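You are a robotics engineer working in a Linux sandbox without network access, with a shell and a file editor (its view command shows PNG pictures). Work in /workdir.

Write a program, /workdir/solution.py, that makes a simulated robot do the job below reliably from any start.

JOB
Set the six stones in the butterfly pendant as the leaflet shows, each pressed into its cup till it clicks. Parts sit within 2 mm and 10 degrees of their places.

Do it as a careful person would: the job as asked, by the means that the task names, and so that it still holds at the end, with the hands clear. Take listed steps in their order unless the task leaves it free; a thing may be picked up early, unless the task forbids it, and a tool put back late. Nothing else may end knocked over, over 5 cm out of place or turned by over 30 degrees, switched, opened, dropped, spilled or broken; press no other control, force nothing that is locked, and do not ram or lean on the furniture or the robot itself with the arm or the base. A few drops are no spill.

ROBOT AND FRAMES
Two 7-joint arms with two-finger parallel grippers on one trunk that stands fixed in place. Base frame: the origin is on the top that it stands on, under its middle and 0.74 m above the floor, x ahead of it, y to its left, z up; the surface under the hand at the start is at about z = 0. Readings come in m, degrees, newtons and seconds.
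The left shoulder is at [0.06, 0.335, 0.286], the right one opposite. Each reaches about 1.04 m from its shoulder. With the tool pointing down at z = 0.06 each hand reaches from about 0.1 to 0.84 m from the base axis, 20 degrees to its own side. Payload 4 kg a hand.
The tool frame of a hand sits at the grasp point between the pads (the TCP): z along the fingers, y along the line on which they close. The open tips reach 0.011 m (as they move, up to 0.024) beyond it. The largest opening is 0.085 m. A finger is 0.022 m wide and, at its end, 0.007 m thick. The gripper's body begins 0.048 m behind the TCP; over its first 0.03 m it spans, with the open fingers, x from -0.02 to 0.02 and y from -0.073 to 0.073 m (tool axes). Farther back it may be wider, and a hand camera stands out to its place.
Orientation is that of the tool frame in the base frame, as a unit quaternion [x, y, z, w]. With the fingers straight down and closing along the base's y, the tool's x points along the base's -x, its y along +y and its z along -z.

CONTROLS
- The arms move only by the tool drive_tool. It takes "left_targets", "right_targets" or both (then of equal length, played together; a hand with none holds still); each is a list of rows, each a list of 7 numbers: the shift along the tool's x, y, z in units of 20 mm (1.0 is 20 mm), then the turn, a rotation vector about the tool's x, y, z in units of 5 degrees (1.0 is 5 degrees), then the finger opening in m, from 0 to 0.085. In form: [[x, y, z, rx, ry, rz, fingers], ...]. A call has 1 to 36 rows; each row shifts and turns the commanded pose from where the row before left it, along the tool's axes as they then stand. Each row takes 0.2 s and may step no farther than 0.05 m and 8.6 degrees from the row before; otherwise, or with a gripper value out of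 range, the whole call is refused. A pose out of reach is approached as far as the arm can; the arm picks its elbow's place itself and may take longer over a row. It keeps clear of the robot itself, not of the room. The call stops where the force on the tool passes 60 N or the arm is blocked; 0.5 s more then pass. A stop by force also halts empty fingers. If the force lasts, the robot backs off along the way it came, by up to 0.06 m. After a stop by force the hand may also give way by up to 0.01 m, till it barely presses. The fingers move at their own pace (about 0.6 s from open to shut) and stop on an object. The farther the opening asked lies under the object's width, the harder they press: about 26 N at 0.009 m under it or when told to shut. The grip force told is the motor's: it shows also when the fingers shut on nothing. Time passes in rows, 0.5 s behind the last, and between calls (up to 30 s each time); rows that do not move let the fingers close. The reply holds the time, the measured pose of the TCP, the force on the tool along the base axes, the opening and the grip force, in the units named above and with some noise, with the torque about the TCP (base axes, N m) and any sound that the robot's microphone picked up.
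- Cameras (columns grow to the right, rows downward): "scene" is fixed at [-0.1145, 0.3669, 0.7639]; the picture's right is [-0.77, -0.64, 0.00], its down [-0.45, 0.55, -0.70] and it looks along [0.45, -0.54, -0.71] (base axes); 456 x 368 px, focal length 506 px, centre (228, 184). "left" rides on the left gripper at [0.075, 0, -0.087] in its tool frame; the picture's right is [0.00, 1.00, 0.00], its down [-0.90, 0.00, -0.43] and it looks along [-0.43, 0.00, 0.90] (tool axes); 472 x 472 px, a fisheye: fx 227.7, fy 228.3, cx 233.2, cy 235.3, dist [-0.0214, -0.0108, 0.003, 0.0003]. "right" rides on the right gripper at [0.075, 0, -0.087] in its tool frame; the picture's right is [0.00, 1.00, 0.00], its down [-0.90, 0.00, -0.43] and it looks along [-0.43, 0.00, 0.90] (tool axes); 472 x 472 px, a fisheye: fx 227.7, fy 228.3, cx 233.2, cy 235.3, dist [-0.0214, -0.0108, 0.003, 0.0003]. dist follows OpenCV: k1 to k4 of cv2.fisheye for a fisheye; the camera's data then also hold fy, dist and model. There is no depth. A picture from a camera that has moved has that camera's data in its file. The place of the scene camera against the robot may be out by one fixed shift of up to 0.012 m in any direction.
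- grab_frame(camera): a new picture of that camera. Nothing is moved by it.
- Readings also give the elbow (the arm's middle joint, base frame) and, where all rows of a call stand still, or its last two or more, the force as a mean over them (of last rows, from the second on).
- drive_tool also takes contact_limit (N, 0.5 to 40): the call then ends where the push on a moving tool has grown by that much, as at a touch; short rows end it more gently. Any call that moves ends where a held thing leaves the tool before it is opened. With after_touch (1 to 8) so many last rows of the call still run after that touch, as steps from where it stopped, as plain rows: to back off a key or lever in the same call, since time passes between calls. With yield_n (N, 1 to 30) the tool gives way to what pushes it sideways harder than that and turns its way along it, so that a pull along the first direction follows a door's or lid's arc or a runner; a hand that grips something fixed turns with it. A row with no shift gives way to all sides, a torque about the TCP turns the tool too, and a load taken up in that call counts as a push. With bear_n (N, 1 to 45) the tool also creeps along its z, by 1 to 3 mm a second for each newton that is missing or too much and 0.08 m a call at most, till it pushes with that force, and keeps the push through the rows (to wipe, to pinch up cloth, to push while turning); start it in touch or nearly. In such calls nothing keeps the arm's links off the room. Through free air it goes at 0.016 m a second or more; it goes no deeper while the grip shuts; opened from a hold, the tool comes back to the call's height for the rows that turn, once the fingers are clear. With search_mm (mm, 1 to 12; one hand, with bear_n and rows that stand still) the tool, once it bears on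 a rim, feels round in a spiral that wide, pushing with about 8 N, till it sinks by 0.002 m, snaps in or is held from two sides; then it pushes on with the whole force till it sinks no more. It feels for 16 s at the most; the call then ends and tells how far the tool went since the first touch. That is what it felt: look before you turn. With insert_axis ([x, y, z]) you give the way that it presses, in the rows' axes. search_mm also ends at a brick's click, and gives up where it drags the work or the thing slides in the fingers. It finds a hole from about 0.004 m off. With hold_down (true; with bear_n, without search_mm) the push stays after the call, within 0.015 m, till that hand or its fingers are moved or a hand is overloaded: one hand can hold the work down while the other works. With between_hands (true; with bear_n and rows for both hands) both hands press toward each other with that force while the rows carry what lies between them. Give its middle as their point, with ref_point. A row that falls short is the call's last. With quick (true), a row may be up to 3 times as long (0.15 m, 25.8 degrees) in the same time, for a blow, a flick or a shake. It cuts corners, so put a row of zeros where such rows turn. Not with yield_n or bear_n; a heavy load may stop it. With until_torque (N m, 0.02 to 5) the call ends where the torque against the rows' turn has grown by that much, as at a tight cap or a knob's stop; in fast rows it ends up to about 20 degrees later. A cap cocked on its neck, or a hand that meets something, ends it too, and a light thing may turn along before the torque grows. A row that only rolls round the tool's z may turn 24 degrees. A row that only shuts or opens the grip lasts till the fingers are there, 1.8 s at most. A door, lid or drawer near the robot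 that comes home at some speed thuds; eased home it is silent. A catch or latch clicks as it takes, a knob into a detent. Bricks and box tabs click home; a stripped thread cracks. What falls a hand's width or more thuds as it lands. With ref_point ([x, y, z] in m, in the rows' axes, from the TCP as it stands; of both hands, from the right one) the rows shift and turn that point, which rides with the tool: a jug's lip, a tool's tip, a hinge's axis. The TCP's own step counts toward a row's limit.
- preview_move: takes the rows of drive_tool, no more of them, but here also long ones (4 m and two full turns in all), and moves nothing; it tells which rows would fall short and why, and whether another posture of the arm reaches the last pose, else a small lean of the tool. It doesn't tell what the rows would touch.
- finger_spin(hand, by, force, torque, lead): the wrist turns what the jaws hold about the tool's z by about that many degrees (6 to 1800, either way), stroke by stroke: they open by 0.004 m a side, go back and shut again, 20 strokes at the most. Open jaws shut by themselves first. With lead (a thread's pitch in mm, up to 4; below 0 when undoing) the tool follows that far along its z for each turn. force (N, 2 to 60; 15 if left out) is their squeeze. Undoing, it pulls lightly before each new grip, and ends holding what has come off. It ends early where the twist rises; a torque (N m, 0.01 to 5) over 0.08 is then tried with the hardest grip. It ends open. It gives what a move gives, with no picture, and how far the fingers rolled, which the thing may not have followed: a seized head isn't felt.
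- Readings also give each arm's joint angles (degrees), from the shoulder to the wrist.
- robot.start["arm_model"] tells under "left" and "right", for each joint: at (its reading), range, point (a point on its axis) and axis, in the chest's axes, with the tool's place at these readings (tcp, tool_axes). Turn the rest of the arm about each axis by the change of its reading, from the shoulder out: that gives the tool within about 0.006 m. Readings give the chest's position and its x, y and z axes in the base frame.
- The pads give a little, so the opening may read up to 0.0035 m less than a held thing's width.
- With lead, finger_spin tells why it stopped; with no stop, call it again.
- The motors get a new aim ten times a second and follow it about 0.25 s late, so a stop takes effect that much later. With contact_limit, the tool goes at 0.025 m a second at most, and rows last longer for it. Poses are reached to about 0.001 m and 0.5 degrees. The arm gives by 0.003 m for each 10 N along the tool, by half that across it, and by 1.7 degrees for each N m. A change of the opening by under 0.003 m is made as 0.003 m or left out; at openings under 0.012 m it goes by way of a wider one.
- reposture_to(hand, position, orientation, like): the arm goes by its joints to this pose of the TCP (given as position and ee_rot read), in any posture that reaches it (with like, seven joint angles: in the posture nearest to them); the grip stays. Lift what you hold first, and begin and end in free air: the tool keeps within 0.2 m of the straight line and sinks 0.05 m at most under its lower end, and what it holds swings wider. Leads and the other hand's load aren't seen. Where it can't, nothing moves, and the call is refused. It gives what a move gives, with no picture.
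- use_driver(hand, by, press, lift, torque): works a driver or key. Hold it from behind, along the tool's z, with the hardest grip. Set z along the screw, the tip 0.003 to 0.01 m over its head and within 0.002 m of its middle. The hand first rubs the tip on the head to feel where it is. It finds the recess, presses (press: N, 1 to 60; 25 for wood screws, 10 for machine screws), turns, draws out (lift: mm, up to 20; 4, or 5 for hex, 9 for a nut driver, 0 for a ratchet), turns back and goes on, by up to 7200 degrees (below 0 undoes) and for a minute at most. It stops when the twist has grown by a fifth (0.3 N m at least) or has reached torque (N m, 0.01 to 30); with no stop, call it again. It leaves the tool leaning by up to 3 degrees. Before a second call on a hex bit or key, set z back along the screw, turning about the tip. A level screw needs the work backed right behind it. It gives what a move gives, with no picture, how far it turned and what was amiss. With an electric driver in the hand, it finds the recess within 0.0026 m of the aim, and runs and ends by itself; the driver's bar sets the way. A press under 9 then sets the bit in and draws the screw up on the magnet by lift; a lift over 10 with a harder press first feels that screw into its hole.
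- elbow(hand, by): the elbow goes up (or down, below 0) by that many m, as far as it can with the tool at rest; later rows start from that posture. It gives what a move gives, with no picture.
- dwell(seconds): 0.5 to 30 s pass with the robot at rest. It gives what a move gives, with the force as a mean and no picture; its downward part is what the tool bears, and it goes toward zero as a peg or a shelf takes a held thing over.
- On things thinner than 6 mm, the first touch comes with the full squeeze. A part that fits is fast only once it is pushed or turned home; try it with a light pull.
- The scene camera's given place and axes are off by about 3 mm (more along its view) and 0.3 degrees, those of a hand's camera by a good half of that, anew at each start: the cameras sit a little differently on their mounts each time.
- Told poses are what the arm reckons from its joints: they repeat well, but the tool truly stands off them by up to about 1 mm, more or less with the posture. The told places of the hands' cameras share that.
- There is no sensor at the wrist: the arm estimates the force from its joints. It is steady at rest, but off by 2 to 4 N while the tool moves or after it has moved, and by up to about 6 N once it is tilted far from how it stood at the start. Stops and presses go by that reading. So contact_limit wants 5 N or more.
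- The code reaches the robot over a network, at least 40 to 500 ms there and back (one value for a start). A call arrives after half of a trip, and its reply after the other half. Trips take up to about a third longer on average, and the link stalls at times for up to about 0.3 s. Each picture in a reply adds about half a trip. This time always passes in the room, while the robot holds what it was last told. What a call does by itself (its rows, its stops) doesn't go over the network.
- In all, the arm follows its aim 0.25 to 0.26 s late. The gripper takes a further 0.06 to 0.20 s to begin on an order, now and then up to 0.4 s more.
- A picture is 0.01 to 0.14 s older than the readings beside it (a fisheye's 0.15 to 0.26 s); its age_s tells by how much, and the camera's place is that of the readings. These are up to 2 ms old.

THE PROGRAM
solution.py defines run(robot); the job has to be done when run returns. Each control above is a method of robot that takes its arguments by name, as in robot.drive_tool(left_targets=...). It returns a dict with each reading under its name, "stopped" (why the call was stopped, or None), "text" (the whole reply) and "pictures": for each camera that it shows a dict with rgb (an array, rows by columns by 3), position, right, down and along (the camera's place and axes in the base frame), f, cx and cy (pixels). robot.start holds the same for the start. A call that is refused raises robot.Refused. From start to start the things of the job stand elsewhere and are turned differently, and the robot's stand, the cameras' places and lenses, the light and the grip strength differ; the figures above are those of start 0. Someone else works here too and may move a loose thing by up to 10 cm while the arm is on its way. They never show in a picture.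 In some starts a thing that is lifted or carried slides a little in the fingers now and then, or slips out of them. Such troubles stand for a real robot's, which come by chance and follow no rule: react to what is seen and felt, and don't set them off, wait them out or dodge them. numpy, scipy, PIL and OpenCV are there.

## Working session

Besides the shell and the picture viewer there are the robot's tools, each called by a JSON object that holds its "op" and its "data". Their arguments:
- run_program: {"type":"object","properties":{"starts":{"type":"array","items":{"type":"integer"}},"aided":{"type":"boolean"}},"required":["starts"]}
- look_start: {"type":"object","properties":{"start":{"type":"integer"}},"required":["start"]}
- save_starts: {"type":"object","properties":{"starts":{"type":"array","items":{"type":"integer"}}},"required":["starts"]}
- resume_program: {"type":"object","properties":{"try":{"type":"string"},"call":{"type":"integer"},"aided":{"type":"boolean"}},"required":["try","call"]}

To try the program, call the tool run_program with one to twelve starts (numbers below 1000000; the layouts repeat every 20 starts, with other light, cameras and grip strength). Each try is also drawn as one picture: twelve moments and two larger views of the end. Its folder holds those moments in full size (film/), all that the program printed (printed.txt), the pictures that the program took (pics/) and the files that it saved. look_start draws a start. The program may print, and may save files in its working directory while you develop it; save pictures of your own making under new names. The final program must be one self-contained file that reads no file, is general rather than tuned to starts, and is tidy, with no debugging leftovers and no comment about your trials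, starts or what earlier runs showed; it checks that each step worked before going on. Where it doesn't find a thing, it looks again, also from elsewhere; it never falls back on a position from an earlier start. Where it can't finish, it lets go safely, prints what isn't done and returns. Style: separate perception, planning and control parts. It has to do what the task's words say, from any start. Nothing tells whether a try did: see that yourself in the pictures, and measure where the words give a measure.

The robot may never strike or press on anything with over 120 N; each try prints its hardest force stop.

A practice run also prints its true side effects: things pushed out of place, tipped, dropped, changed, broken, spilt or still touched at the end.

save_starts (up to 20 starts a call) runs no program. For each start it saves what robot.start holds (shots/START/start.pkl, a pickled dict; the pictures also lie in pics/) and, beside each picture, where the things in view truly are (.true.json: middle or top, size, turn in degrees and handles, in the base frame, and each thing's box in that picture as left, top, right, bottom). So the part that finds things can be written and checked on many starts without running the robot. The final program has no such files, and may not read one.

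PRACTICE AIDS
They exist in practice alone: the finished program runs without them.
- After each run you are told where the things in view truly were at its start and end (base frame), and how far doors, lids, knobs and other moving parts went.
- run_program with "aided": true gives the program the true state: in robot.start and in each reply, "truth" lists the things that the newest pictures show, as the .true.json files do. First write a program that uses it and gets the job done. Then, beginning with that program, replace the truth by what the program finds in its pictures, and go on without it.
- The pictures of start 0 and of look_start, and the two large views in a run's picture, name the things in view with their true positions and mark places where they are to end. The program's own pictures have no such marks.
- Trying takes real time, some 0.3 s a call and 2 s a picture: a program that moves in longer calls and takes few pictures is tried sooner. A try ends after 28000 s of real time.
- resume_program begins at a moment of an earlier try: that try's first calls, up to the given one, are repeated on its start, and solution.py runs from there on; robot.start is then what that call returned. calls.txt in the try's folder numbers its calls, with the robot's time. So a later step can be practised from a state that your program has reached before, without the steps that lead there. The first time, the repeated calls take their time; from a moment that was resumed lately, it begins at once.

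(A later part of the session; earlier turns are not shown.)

View /workdir/v/a.png

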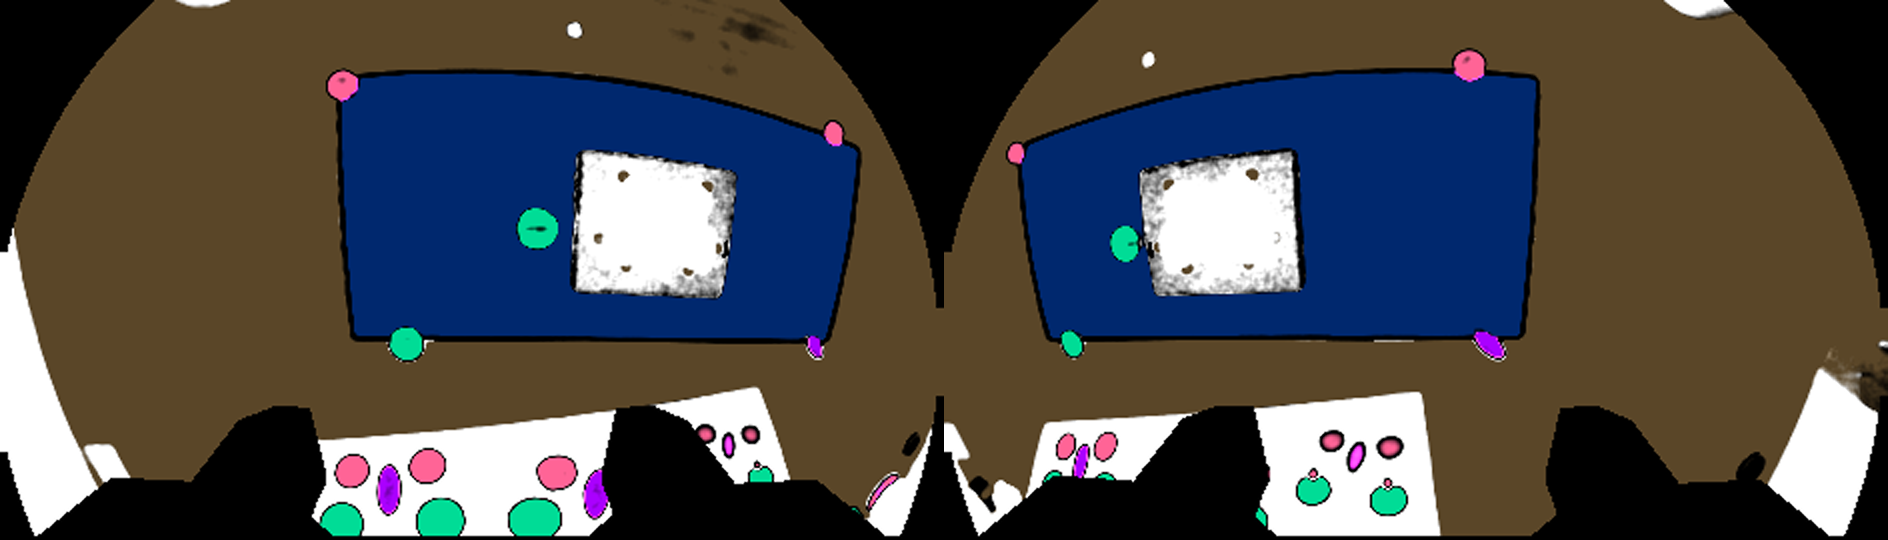

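```bash
cd /workdir && ls -la . src && cat src/a_model.py
```

```text
.:
total 15820
drwxr-xr-x  8 agent agent    4096 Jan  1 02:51 .
drwxr-xr-x 22 root  root     4096 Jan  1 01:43 ..
-rw-r--r--  1 agent agent    3027 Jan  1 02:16 ba.py
-rw-r--r--  1 agent agent    2219 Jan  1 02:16 ba2.py
-rw-r--r--  1 agent agent    2718 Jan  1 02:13 base.py
-rw-r--r--  1 agent agent    2487 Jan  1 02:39 cal.pkl
-rw-r--r--  1 agent agent 8026802 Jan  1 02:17 cal_left.pkl
-rw-r--r--  1 agent agent 8026802 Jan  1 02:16 cal_right.pkl
-rw-r--r--  1 agent agent    1807 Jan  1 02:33 chroma.py
-rw-r--r--  1 agent agent    1089 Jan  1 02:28 crops.py
-rw-r--r--  1 agent agent    1979 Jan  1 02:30 ex.py
-rw-r--r--  1 agent agent     874 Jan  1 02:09 geo.py
-rw-r--r--  1 agent agent    1182 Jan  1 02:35 lab.py
-rw-r--r--  1 agent agent     637 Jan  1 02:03 mont.py
drwxr-xr-x  2 agent agent    4096 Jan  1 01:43 pics
drwxr-xr-x 14 agent agent    4096 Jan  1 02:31 runs
drwxr-xr-x 22 agent agent    4096 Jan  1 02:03 shots
-rw-r--r--  1 agent agent     633 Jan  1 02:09 snaps.py
-rw-r--r--  1 agent agent   20676 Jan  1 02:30 solution.py
drwxr-xr-x  2 agent agent    4096 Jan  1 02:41 src
drwxr-xr-x  3 agent agent    4096 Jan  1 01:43 start0
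-rw-r--r--  1 agent agent    1170 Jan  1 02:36 t1.py
-rw-r--r--  1 agent agent     808 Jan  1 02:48 t10.py
-rw-r--r--  1 agent agent     640 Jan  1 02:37 t2.py
-rw-r--r--  1 agent agent     592 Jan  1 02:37 t3.py
-rw-r--r--  1 agent agent     464 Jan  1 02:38 t4.py
-rw-r--r--  1 agent agent     672 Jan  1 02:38 t5.py
-rw-r--r--  1 agent agent    1470 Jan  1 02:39 t6.py
-rw-r--r--  1 agent agent    1982 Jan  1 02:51 t7.py
-rw-r--r--  1 agent agent    1063 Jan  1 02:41 t8.py
-rw-r--r--  1 agent agent     779 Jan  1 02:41 t9.py
drwxr-xr-x  2 agent agent    4096 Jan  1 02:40 v

src:
total 68
drwxr-xr-x 2 agent agent  4096 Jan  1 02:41 .
drwxr-xr-x 8 agent agent  4096 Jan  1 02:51 ..
-rw-r--r-- 1 agent agent 11467 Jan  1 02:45 a_model.py
-rw-r--r-- 1 agent agent  6821 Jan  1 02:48 b_perc.py
-rw-r--r-- 1 agent agent  8881 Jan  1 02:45 b_perc2.py
-rw-r--r-- 1 agent agent  7783 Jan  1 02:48 b_perc3.py
-rw-r--r-- 1 agent agent  5425 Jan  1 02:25 c_plan0.py
-rw-r--r-- 1 agent agent  4449 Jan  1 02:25 d_ctrl.py
-rw-r--r-- 1 agent agent   467 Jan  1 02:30 dev.py
"""Set the six stones in the butterfly pendant, in the leaflet's order, each pressed till it clicks.

Parts: models (what the things and the hand look like), perception (pictures to poses),
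planning (poses to moves), control (moves on the robot) and the job that joins them.
Lengths are in metres and angles in degrees, in the base frame unless said otherwise.
"""
from dataclasses import dataclass, field, replace
from functools import lru_cache
from itertools import product
from operator import attrgetter, itemgetter

import cv2
import numpy as np
from scipy import ndimage, optimize
from scipy.spatial.transform import Rotation

# ======================================================================================
# Models
# ======================================================================================

UP = np.array([0.0, 0.0, 1.0])

BOARD_HALF, BOARD_TOP = np.array([0.100, 0.220]), 0.011
FELT_HALF = np.array([0.094, 0.214])
BLOCK_HALF, BLOCK_TOP = np.array([0.0467, 0.0577]), 0.027
BEVEL = 0.0008                       # the outlines of felt and block lie this far under their tops
BLOCK_AHEAD = 0.005                  # of the board's middle, towards the butterfly's head
RIM_TOP = 0.033                      # of the cups
CUP_FLOOR = 0.030
CLICK_TRAVEL = 0.001                 # a stone rests this much over the floor till it clicks
LEAFLET_WIDTH, LEAFLET_DEPTH, LEAFLET_HEIGHT, LEAFLET_RUN = 0.42, 0.20, 0.265, 0.125

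STONE_HEIGHT, FOOT_HEIGHT, WALL_HEIGHT = 0.011, 0.0045, 0.0085
RADII = {"purple": (0.014, 0.006), "pearl": (0.006, 0.006), "pink": (0.009, 0.009), "teal": (0.012, 0.012)}
# The leaflet's steps in their order: the stone and its cup (towards the head, to the left).
CUPS = [("purple", (-0.0099, 0.0)), ("pearl", (0.0158, 0.0)),
        ("pink", (-0.0218, 0.0215)), ("pink", (-0.0218, -0.0215)),
        ("teal", (0.0091, 0.0269)), ("teal", (0.0091, -0.0269))]

# From the block: other things may stand this far behind it, up to this height; the arms keep this near sideways.
WORK_SPACE = (0.21, 0.58, 0.10)
# The robot's trunk and arm posts: x, y, radius and height.
POSTS = ((0, 0, 0.025, 1.0), (0, 0, 0.055, 0.13), (0.05, 0, 0.035, 0.13),
         (0.06, 0.33, 0.055, 0.35), (0.06, -0.33, 0.055, 0.35))

SIDE = {"left": 1, "right": -1}
UPPER_ARM, FOREARM, WRIST_TO_TCP = 0.4208, 0.3144, 0.3095
CAMERA_MOUNT = np.array([0.075, 0.0, -0.087])
WIDE_OPEN = 0.085
PAD_HALF_WIDTH = 0.011


def unit(v):
    return v / np.maximum(np.linalg.norm(v, axis=-1, keepdims=True), 1e-12)


def wrapped(angle, period=360.0):
    return (angle + period / 2) % period - period / 2


def heading(v):
    return np.degrees(np.arctan2(v[..., 1], v[..., 0]))


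def about_z(yaw):
    return Rotation.from_euler("z", yaw, degrees=True).as_matrix()


def tool_axes(yaw, pitch):
    """Axes (as columns) of a tool that points down and closes along a level line.

    At yaw 0 the camera is on the robot's side; a positive pitch lifts the camera."""
    yaw, pitch = np.broadcast_arrays(np.radians(yaw), np.radians(pitch))
    cy, sy, cp, sp = np.cos(yaw), np.sin(yaw), np.cos(pitch), np.sin(pitch)
    return np.stack([np.stack([-cy * cp, -sy, -cy * sp], -1),
                     np.stack([-sy * cp, cy, -sy * sp], -1),
                     np.stack([sp, 0 * sp, -cp], -1)], -2)


def pose_axes(pose):
    """Tool poses are arrays [x, y, z, yaw, pitch], single or stacked."""
    return tool_axes(pose[..., 3], pose[..., 4])


def shifted(pose, shift):
    return pose + np.append(shift, [0.0, 0.0])


def tip_reach(opening):
    """How far the finger tips stand beyond the TCP; they swing back as they open."""
    link = 0.05715
    return 0.024 - link + np.sqrt(link ** 2 - (opening / 2 - 0.005) ** 2)


@dataclass
class Place:
    """A level frame on the bench."""
    origin: np.ndarray
    yaw: float

    def to_base(self, local):
        return np.asarray(local) @ about_z(self.yaw).T + self.origin

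    def to_local(self, points):
        return (np.asarray(points) - self.origin) @ about_z(self.yaw)


@dataclass
class Stone:
    """Its axes (columns): the long axis, the short axis, and the way from foot to dome."""
    kind: str
    centre: np.ndarray
    axes: np.ndarray = field(default_factory=lambda: np.eye(3))

    @property
    def tilt(self):
        return np.degrees(np.arccos(np.clip(self.axes[2, 2], -1, 1)))

    @property
    def radii(self):
        return np.array(RADII[self.kind])

    @property
    def oval(self):
        return self.radii[0] != self.radii[1]

    def distance(self, points):
        local = (points - self.centre) @ self.axes
        scaled = np.linalg.norm(local[..., :2] / self.radii, axis=-1)
        slope = np.linalg.norm(local[..., :2] / self.radii ** 2, axis=-1) + 1e-9
        return corner_distance(np.stack([(scaled - 1) * (scaled + 1e-6) / slope,
                                         np.abs(local[..., 2]) - STONE_HEIGHT / 2], -1))


def stone_extent(kind, way):
    """How far a stone reaches from its middle along directions given in its own axes."""
    across, along = np.linalg.norm(way[..., :2] * RADII[kind], axis=-1), way[..., 2]
    dome = (WALL_HEIGHT - STONE_HEIGHT / 2) * along + np.hypot(across, (STONE_HEIGHT - WALL_HEIGHT) * along)
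    return np.where(along > 0, dome, across - STONE_HEIGHT / 2 * along)


def resting_height(kind, axes):
    """How high a stone's middle lies over a level surface that it touches."""
    return stone_extent(kind, -axes[..., 2, :])


@lru_cache
def stone_facets(kind, spacing):
    """A stone's surface in small facets: their middles, their normals times their areas, and
    which of them belong to the coloured top and not to the silver foot."""
    long, short = RADII[kind]
    arc = np.linspace(0, np.pi / 2, int(long / spacing) + 3)[1:]
    profile = np.array(
        [(share, 0) for share in np.linspace(0, 1, int(long / spacing) + 2)]
        + [(1, z) for z in np.linspace(0, FOOT_HEIGHT, int(FOOT_HEIGHT / spacing) + 2)[1:]]
        + [(1, z) for z in np.linspace(FOOT_HEIGHT, WALL_HEIGHT, int(FOOT_HEIGHT / spacing) + 2)[1:]]
        + list(zip(np.cos(arc), WALL_HEIGHT + (STONE_HEIGHT - WALL_HEIGHT) * np.sin(arc))))
    angle = np.linspace(0, 2 * np.pi, int(2 * (long + short) / spacing))
    mesh = np.stack(np.broadcast_arrays(profile[:, :1] * long * np.cos(angle), profile[:, :1] * short * np.sin(angle),
                                        profile[:, 1:] - STONE_HEIGHT / 2), -1)
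    middles = ((mesh[1:, 1:] + mesh[1:, :-1] + mesh[:-1, 1:] + mesh[:-1, :-1]) / 4).reshape(-1, 3)
    areas = np.cross(mesh[1:, 1:] - mesh[:-1, :-1], mesh[1:, :-1] - mesh[:-1, 1:]).reshape(-1, 3) / 2
    return middles, areas, middles[:, 2] > FOOT_HEIGHT - STONE_HEIGHT / 2


def corner_distance(beyond):
    """Signed distance to a box, from how far a point lies beyond each pair of its faces."""
    return np.linalg.norm(np.maximum(beyond, 0), axis=-1) + np.minimum(beyond.max(-1), 0)


@dataclass
class Bench:
    """What is known of the things on the bench."""
    block: Place
    leaflet: Place                   # middle of its front foot, x pointing behind it
    play: Place = field(default_factory=lambda: Place(np.zeros(3), 0.0))    # of the pendant on the block
    loose: list = field(default_factory=list)
    filled: list = field(default_factory=list)                              # numbers of cups

    @property
    def board(self):
        return Place(self.block.to_base([-BLOCK_AHEAD, 0, 0]), self.block.yaw)

    @property
    def pendant(self):
        return Place(self.block.to_base(self.play.origin), self.block.yaw + self.play.yaw)

    def stone_in_cup(self, cup):
        kind, place = CUPS[cup]
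        return Stone(kind, self.pendant.to_base([*place, CUP_FLOOR + STONE_HEIGHT / 2]), about_z(self.pendant.yaw))

    def stones(self, but=None):
        return [stone for stone in self.loose if stone is not but] + [self.stone_in_cup(cup) for cup in self.filled]

    def on_block(self, points, margin=0.0):
        return (np.abs(self.block.to_local(points)[..., :2]) < BLOCK_HALF + margin).all(-1)

    def slabs(self):
        return ((self.board, BOARD_HALF, BOARD_TOP), (self.block, BLOCK_HALF, BLOCK_TOP),
                (self.block, BLOCK_HALF - 0.011, RIM_TOP))

    def floor(self, points):
        """Height of the level surface under these points."""
        height = np.zeros(np.shape(points)[:-1])
        for place, half, top in self.slabs():
            height = np.where((np.abs(place.to_local(points)[..., :2]) < half).all(-1), top, height)
        return height

    def ground_distance(self, points):
        distance = points[..., 2]
        for place, half, top in self.slabs():
            local = place.to_local(points)
            beyond = np.concatenate([np.abs(local[..., :2]) - half, local[..., 2:] - top], -1)
            distance = np.minimum(distance, corner_distance(beyond))
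        return distance

    def leaflet_distance(self, points):
        x, y, z = np.moveaxis(self.leaflet.to_local(points), -1, 0)
        face = (z * LEAFLET_RUN - x * LEAFLET_HEIGHT) / np.hypot(LEAFLET_RUN, LEAFLET_HEIGHT)
        profile = np.maximum(np.maximum(face, x - LEAFLET_DEPTH), z - LEAFLET_HEIGHT)
        return corner_distance(np.stack([profile, np.abs(y) - LEAFLET_WIDTH / 2], -1))

    def tall_distance(self, points):
        """Distance to the leaflet, to the robot's own posts and to the limits of the working space."""
        x, y, z = np.moveaxis(points - self.block.origin, -1, 0)
        distance = np.minimum(self.leaflet_distance(points), WORK_SPACE[1] - np.abs(y))
        distance = np.minimum(distance, corner_distance(np.stack([WORK_SPACE[0] - x, z - WORK_SPACE[2]], -1)))
        for px, py, radius, top in POSTS:
            beyond = np.stack([np.hypot(points[..., 0] - px, points[..., 1] - py) - radius, z - top], -1)
            distance = np.minimum(distance, corner_distance(beyond))
        return distance

    def distance(self, points, but=None):
        """Distance to everything but one stone; tall things count as a little nearer."""
        distance = np.minimum(self.ground_distance(points), self.tall_distance(points) - 0.004)
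        for stone in self.stones(but):
            near = np.abs(points - stone.centre).max(-1) < 0.07
            distance[near] = np.minimum(distance[near], stone.distance(points[near]))
        return distance


@lru_cache
def hand_spheres(opening):
    """The hand as spheres in the tool frame: their centres and radii."""
    tip, inner = tip_reach(opening), opening / 2
    rows = []
    for side in (-1, 1):
        for x in np.linspace(-PAD_HALF_WIDTH, PAD_HALF_WIDTH, 7):
            rows += [(x, side * y, tip, 0) for y in (inner, inner + 0.007)]
            rows.append((x, side * (inner + 0.014), tip - 0.007, 0))
        for x, back in product((-PAD_HALF_WIDTH, PAD_HALF_WIDTH), (0.004, 0.008, 0.014, 0.022, 0.032)):
            rows += [(x, side * y, tip - back, 0) for y in (inner, inner + 0.007)]
        rows += [(0, side * (inner + 0.012), tip - 0.042, 0.019), (0, side * 0.035, -0.042, 0.021),
                 (0, side * 0.055, -0.055, 0.021), (0, side * 0.025, -0.068, 0.022),
                 (0, side * 0.045, -0.075, 0.022), (0.062, side * 0.03, -0.155, 0.03)]
    rows += [(0, 0, -0.105, 0.034), (0, 0, -0.13, 0.04), (0.08, 0, -0.099, 0.028), (0.05, 0, -0.1, 0.02)]
    rows += [(0, 0, z, 0.05) for z in (-0.17, -0.22, -0.27, -0.31)]
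    rows = np.array(rows)
    return rows[:, :3], rows[:, 3]
```

```bash
cd /workdir && cat src/b_perc.py src/b_perc2.py
```

```text
# ======================================================================================
# Perception
# ======================================================================================

def ramp(value, width):
    """Evidence from -1 to 1 that a value is above zero."""
    return np.clip(value / width, -1, 1)


def climb(score, start, steps, halvings):
    """Pattern search for the highest score; score takes a stack of parameter rows."""
    best, steps = np.array(start, float), np.array(steps, float)
    moves = np.eye(len(best))[steps > 0]
    for _ in range(12 * halvings):
        trials = best + np.concatenate([[0 * best], moves, -moves]) * steps
        scores = score(trials)
        ahead, behind = np.split(scores[1:], 2)
        slope = (ahead - behind) @ moves
        joint = best + np.outer((0.5, 1, 2), slope / max(np.abs(slope).max(), 1e-12)) * steps
        trials, scores = np.concatenate([trials, joint]), np.concatenate([scores, score(joint)])
        best = trials[scores.argmax()]
        if scores.argmax() == 0:
            steps, halvings = steps / 2, halvings - 1
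            if halvings == 0:
                break
    return best, scores.max()


class View:
    """A picture with its camera, and what each pixel looks like."""

    def __init__(self, picture, tcp=None, tool=None, opening=WIDE_OPEN):
        self.lens, self.tcp, self.tool = picture, tcp, tool
        self.eye = np.array(picture["position"], float)
        left, _, right = np.linalg.svd(np.array([picture["right"], picture["down"], picture["along"]], float))
        self.axes = self.told_axes = left @ right
        self.seen = self.open_field(opening)
        self.looks = self.classify(np.asarray(picture["rgb"], np.float32))

    def remount(self, mount):
        """Place a hand's camera by its mount: a place in the tool frame and a small turn."""
        self.eye = self.tcp + self.tool @ mount[:3]
        self.axes = Rotation.from_rotvec(mount[3:]).as_matrix() @ self.told_axes
        return self

    def project(self, points):
        x, y, z = np.moveaxis((points - self.eye).astype(np.float32) @ self.axes.T.astype(np.float32), -1, 0)
        if "dist" in self.lens:
            across = np.sqrt(x * x + y * y) + 1e-9
            angle = np.arctan2(across, z)
            scale = angle * self.distortion(angle) / across
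        else:
            scale = 1 / np.maximum(z, 1e-3)
        return (self.lens["cx"] + self.lens["f"] * scale * x,
                self.lens["cy"] + self.lens.get("fy", self.lens["f"]) * scale * y)

    def rays(self, column, row):
        """Directions of these pixels of a hand's camera, in the camera's axes."""
        x, y = (column - self.lens["cx"]) / self.lens["f"], (row - self.lens["cy"]) / self.lens["fy"]
        angle = radius = np.hypot(x, y) + 1e-9
        for _ in range(8):
            angle = radius / self.distortion(angle)
        return np.stack([np.sin(angle) * x / radius, np.sin(angle) * y / radius, np.cos(angle)], -1)

    def distortion(self, angle):
        k1, k2, k3, k4 = (float(k) for k in self.lens["dist"])
        square = angle * angle
        return 1 + square * (k1 + square * (k2 + square * (k3 + square * k4)))

    def sample(self, name, points):
        """One of the looks at these points of the room; 0 where they are not seen."""
        column, row = (np.reshape(v, (-1, v.shape[-1])).astype(np.float32) for v in self.project(points))
        return cv2.remap(self.looks[name], column, row, cv2.INTER_LINEAR).reshape(points.shape[:-1])

    def open_field(self, opening):
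        """The pixels that show the room: within the lens's circle and past the fingers."""
        seen = np.ones(self.lens["rgb"].shape[:2], np.uint8)
        if self.tool is None:
            return seen
        row, column = np.indices(seen.shape)
        seen[np.hypot(column - self.lens["cx"], row - self.lens["cy"]) > 1.05 * self.lens["f"]] = 0
        seen[row > self.lens["cy"] + 0.42 * self.lens["f"]] = 0
        tip, inner = tip_reach(opening), opening / 2
        sections = ((0.011, inner, inner + 0.007, tip), (0.011, inner, inner + 0.015, tip - 0.007),
                    (0.012, inner, inner + 0.016, tip - 0.034), (0.02, inner - 0.014, inner + 0.03, tip - 0.045),
                    (0.02, 0.0, inner + 0.04, -0.06))
        for side, pair in product((-1, 1), zip(sections, sections[1:])):
            corners = np.array([(x, side * y, z) for half, near, far, z in pair
                                for x in (-half, half) for y in (near, far)])
            outline = np.stack(self.project(self.tcp + corners @ self.tool.T), -1)
            cv2.fillConvexPoly(seen, cv2.convexHull(outline.round().astype(np.int32)), 0)
        return cv2.erode(seen, np.ones((7, 7), np.uint8))

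    def classify(self, rgb):
        """Evidence for each material. Hues are told against the bench's wood, which cancels the cast."""
        red, green, blue = np.moveaxis(np.log(cv2.GaussianBlur(rgb, (0, 0), 0.6) + 4), -1, 0)
        cool, rose = -0.47 * red - 0.41 * green + 0.88 * blue, 0.88 * red - 1.35 * green + 0.47 * blue
        light = (red + green + blue) / 3
        wood = (self.seen > 0) & (cool < -0.26) & (np.abs(rose) < 0.2) & (light > 4)
        cool -= np.median(cool[wood]) if wood.sum() > 500 else -0.36
        rose -= np.median(rose[wood]) if wood.sum() > 500 else 0.03
        sheen = np.clip(np.where(cool < 0.2, cool, 0) * 400 + 128, 0, 255).astype(np.uint8)
        paler = cool - (cv2.medianBlur(sheen, 61).astype(np.float32) - 128) / 400
        level = cv2.medianBlur((np.clip(light + 0.75 * (cool > 0.48), 0, 6) * 40).astype(np.uint8), 61) / 40
        plain = ramp(0.14 - np.abs(rose), 0.05)
        wood = np.minimum(ramp(0.14 - cool, 0.05), plain)
        felt = np.minimum(ramp(cool - 0.48, 0.08), ramp(0.22 - np.abs(rose), 0.05))
        pure = (ndimage.maximum_filter(wood, 7) < 0.9) | (ndimage.maximum_filter(felt, 7) < 0.9)
        pale = np.minimum(np.minimum(ramp(paler - 0.09, 0.06), ramp(0.48 - cool, 0.08)), plain)
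        looks = {"wood": wood, "felt": felt, "pale": np.where(pure, pale, np.minimum(pale, 0)),
                 "teal": ramp(-rose - 0.24, 0.12),
                 "pink": np.minimum(ramp(rose - 0.22, 0.1), ramp(0.85 - cool - 0.85 * rose, 0.08)),
                 "purple": np.minimum(ramp(rose - 0.21, 0.1), ramp(cool - 0.95 * rose, 0.08)),
                 "tint": ramp(np.abs(rose) - 0.22, 0.1),
                 "grey": ramp(paler - 0.15 * (light - level) - 0.23, 0.06) * (paler > 0.14) * (cool < 0.45) * pure,
                 "rose": rose, "cool": np.where(cool < 0.4, paler, cool), "pure": pure & (plain > -1),
                 "light": light, "warmth": rgb[..., 0] - rgb[..., 2], "seen": 1}
        return {name: (look * self.seen).astype(np.float32) for name, look in looks.items()}


def grid(xs, ys, z=0.0):
    return np.stack(np.broadcast_arrays(np.asarray(xs)[:, None], np.asarray(ys)[None, :], z), -1)


def scattered(half_x, half_y, count, z=0.0):
    """Points strewn evenly over a rectangle, no two of them in one row or column."""
    shares = np.arange(count)[:, None] * [0.7548777, 0.5698403] % 1
    return np.column_stack([(2 * shares - 1) * [half_x, half_y], np.full(count, z)])


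def placed(trials, local):
    """Local points as they stand in the room for each trial row of x, y and yaw."""
    turned = local @ np.swapaxes(about_z(trials[:, 2]), -1, -2)
    return turned + (trials * [1, 1, 0])[:, None]


def pooled(views, name, points):
    """The mean of a look over the views that see each point."""
    seen = sum(view.sample("seen", points) for view in views)
    return sum(view.sample(name, points) for view in views) / np.maximum(seen, 1)


def find_felt(views):
    """A first, rough middle of the board from far pictures, or None."""
    cell = 0.005
    points = grid(np.arange(0.05, 0.7, cell), np.arange(-0.6, 0.6, cell), BOARD_TOP)
    felt = np.max([view.sample("felt", points) for view in views], axis=0) > 0
    labels, count = ndimage.label(ndimage.binary_opening(felt, iterations=2))
    areas = np.bincount(labels.ravel(), minlength=2)[1:] * cell ** 2
    if count == 0 or areas.max() < BOARD_HALF.prod():
        return None
    patch = points[labels == 1 + areas.argmax()]
    return (patch.min(0) + patch.max(0)) / 2 * [1, 1, 0]


def felt_match(views, trials):
    """How well the felt shows where it should for each trial place of the block, from -1 to 1."""
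    flat = scattered(0.12, 0.24, 1200, BOARD_TOP)
    on_block = (np.abs(flat[:, :2]) < BLOCK_HALF).all(-1)
    sign = np.where((np.abs(flat[:, :2] + [BLOCK_AHEAD, 0]) < FELT_HALF).all(-1) & ~on_block, 1.0, -1.0)
    flat[on_block, 2] = BLOCK_TOP
    points = placed(trials, flat)
    return pooled(views, "felt", points) @ sign / np.maximum(pooled(views, "seen", points).sum(-1), 600)


def find_block(views, near):
    """The block's place to a few millimetres, from the felt around it; None if that isn't there."""
    shifts = np.arange(-0.12, 0.121, 0.03)
    trials = np.array(list(product(near[0] + shifts, near[1] + shifts, np.arange(-90, 90, 12))))
    start = trials[felt_match(views, trials).argmax()]
    (x, y, yaw), match = climb(lambda rows: felt_match(views, rows), start, (0.012, 0.012, 4), 5)
    return Place(np.array([x, y, 0]), yaw) if match > 0.7 else None


def find_edges(view, block, span):
    """Points on the block's and the felt's outlines: their rays, and the lines that they belong to.

    A line is a row of its outward normal (x, y), its offset along that, and its height."""
    across = np.linspace(-span, span, 81)
    eye = block.to_local(view.eye)
    found = []
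    for (half, height, middle, sign), normal in product(
            ((BLOCK_HALF, BLOCK_TOP - BEVEL, 0.0, -1), (FELT_HALF, BOARD_TOP - BEVEL, -BLOCK_AHEAD, 1)),
            np.array([(1.0, 0, 0), (-1, 0, 0), (0, 1, 0), (0, -1, 0)])):
        tangent = np.cross(UP, normal)
        offset, length = np.abs(normal[:2]) @ half + middle * normal[0], np.abs(tangent[:2]) @ half
        if sign < 0 and eye @ normal > offset - 0.003:
            continue
        stations = (np.linspace(0.007 - length, length - 0.007, 24)[:, None] * tangent
                    + normal * offset + UP * height + middle * np.abs(tangent * [1, 0, 0]))
        points = block.to_base(stations[:, None] + across[:, None] * normal)
        rise = np.clip(sign * ndimage.gaussian_filter1d(view.sample("warmth", points), 3, order=1), 0, None)
        peak = rise.argmax(1)
        weights = np.clip(rise - 0.4 * rise.max(1, keepdims=True), 0, None) + 1e-9
        weights *= np.abs(np.arange(len(across)) - peak[:, None]) < 20
        edge = stations + normal * (weights @ across / weights.sum(1))[:, None]
        beside = block.to_base(edge[:, None] + np.array([-0.003, 0.003])[:, None] * normal * sign)
        felt = view.sample("felt", beside)
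        good = ((view.sample("seen", points).min(1) > 0.99) & (np.abs(peak - 40) < 32)
                & (felt[:, 0] > 0.5) & (felt[:, 1] < -0.5) & (view.sample("tint", beside).max(1) < 0))
        rays = view.rays(*view.project(block.to_base(edge[good])))
        found.append(np.column_stack([rays, np.tile([*normal[:2], offset, height], (len(rays), 1))]))
    return np.concatenate(found)


def fit_block(views, block, mount=None):
    """Fit the outlines to the views. Given the camera's mount, that is fitted along with them.

    Returns the block's place and the mount, or None if the outlines aren't where they were expected."""
    fitted = np.array([*block.origin[:2], np.radians(block.yaw), 0, 0, *([] if mount is None else mount)])
    expected = np.array([0, 0, *([] if mount is None else [*CAMERA_MOUNT, 0, 0, 0])])
    spread = np.array([0.002, 0.002, 0.002, 0.002, 0.002, 0.004, 0.004, 0.004])[:len(expected)]

    def misses(values):
        place, parts = Place(np.array([*values[:2], 0]), np.degrees(values[2])), []
        for view, found in zip(views, edges):
            if mount is not None:
                view.remount(values[5:])
            rays, (normal, offset, height) = found[:, :3] @ view.axes, (found[:, 3:5], found[:, 5], found[:, 6])
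            length = (height - view.eye[2]) / rays[:, 2]
            hit = place.to_local(view.eye + rays * length[:, None])[:, :2]
            bleed = np.where(height > BOARD_TOP, values[3], values[4])
            parts.append((((hit * normal).sum(1) - offset) / length - bleed) / 0.001)
        return np.concatenate([*parts, (values[3:] - expected) / spread])

    for span in (0.008, 0.004, 0.004):
        edges = [find_edges(view, block, span) for view in views]
        normals = np.concatenate(edges)[:, 3:5]
        if np.abs(normals).sum(0).min() < 10:
            return None
        fitted = optimize.least_squares(misses, fitted, loss="soft_l1", x_scale=0.001).x
        block = Place(np.array([*fitted[:2], 0]), np.degrees(fitted[2]))
        scatter = np.median(np.abs(misses(fitted)))
    fit_block.last = (fitted, scatter, [len(e) for e in edges])
    return (block, None if mount is None else fitted[5:]) if scatter < 2.5 else None


def find_leaflet(views, block):
    """The leaflet's place, from its pale face rising off the wood behind the board."""
    flat = scattered(0.024, 0.27, 700)
    on_face = (flat[:, 0] > 0) & (np.abs(flat[:, 1]) < LEAFLET_WIDTH / 2)
    flat[on_face, 2] = flat[on_face, 0] * LEAFLET_HEIGHT / LEAFLET_RUN
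    sign = np.where(on_face, -1.0, np.where(flat[:, 0] > 0, 1.0, 0.5))

    def score(trials):
        points = placed(trials, flat)
        return np.maximum(pooled(views, "wood", points), pooled(views, "felt", points)) @ sign / len(flat)

    x, y, _ = block.origin
    trials = np.array(list(product(x + np.arange(0.08, 0.28, 0.012), y + np.arange(-0.24, 0.25, 0.04),
                                   np.arange(-30, 31, 5))))
    (x, y, yaw), match = climb(score, trials[score(trials).argmax()], (0.006, 0.02, 2), 4)
    find_leaflet.last = match
    return Place(np.array([x, y, 0]), yaw) if match > 0.25 else None


def fit_pendant(views, block, filled=()):
    """The pendant's place on the block, from the bright ridges of its rims, and how well they show."""
    ridge, outward = [], []
    for kind, cup in CUPS:
        angle = np.linspace(0, 2 * np.pi, int(5000 * sum(RADII[kind])), endpoint=False)
        circle = np.stack([np.cos(angle), np.sin(angle), 0 * angle], -1)
        radii = np.array([*RADII[kind], 1]) + 0.0016
        ridge.append(circle * radii + [*cup, RIM_TOP])
        outward.append(unit(circle / radii))
    ridge, outward = np.concatenate(ridge), np.concatenate(outward)
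    shown = []
    for view in views:
        sight = block.to_local(view.eye) - ridge
        higher = ridge + sight / sight[:, 2:] * 0.006
        free = view.sample("seen", block.to_base(ridge)[None])[0] > 0.99
        for kind, cup in (CUPS[step] for step in filled):
            free &= np.linalg.norm((higher[:, :2] - cup) / (np.array(RADII[kind]) + 0.001), axis=1) > 1
        shown.append(free)

    def score(trials):
        total = 0
        for view, free in zip(views, shown):
            inner, top, outer = (view.sample("light", placed(trials, ridge + outward * way))
                                 for way in (-0.0011, 0, 0.0011))
            total += (np.tanh((top - inner) / 0.25) + np.tanh((top - outer) / 0.25)) @ free
        return total / max(2 * np.sum(shown), 1)

    shifts = np.linspace(-0.0016, 0.0016, 5)
    trials = np.array(list(product(shifts, shifts, np.linspace(-4, 4, 5)))) + [*block.origin[:2], block.yaw]
    (x, y, yaw), match = climb(score, trials[score(trials).argmax()], (0.0004, 0.0004, 1), 4)
    return Place(block.to_local([x, y, 0]), yaw - block.yaw), match
```

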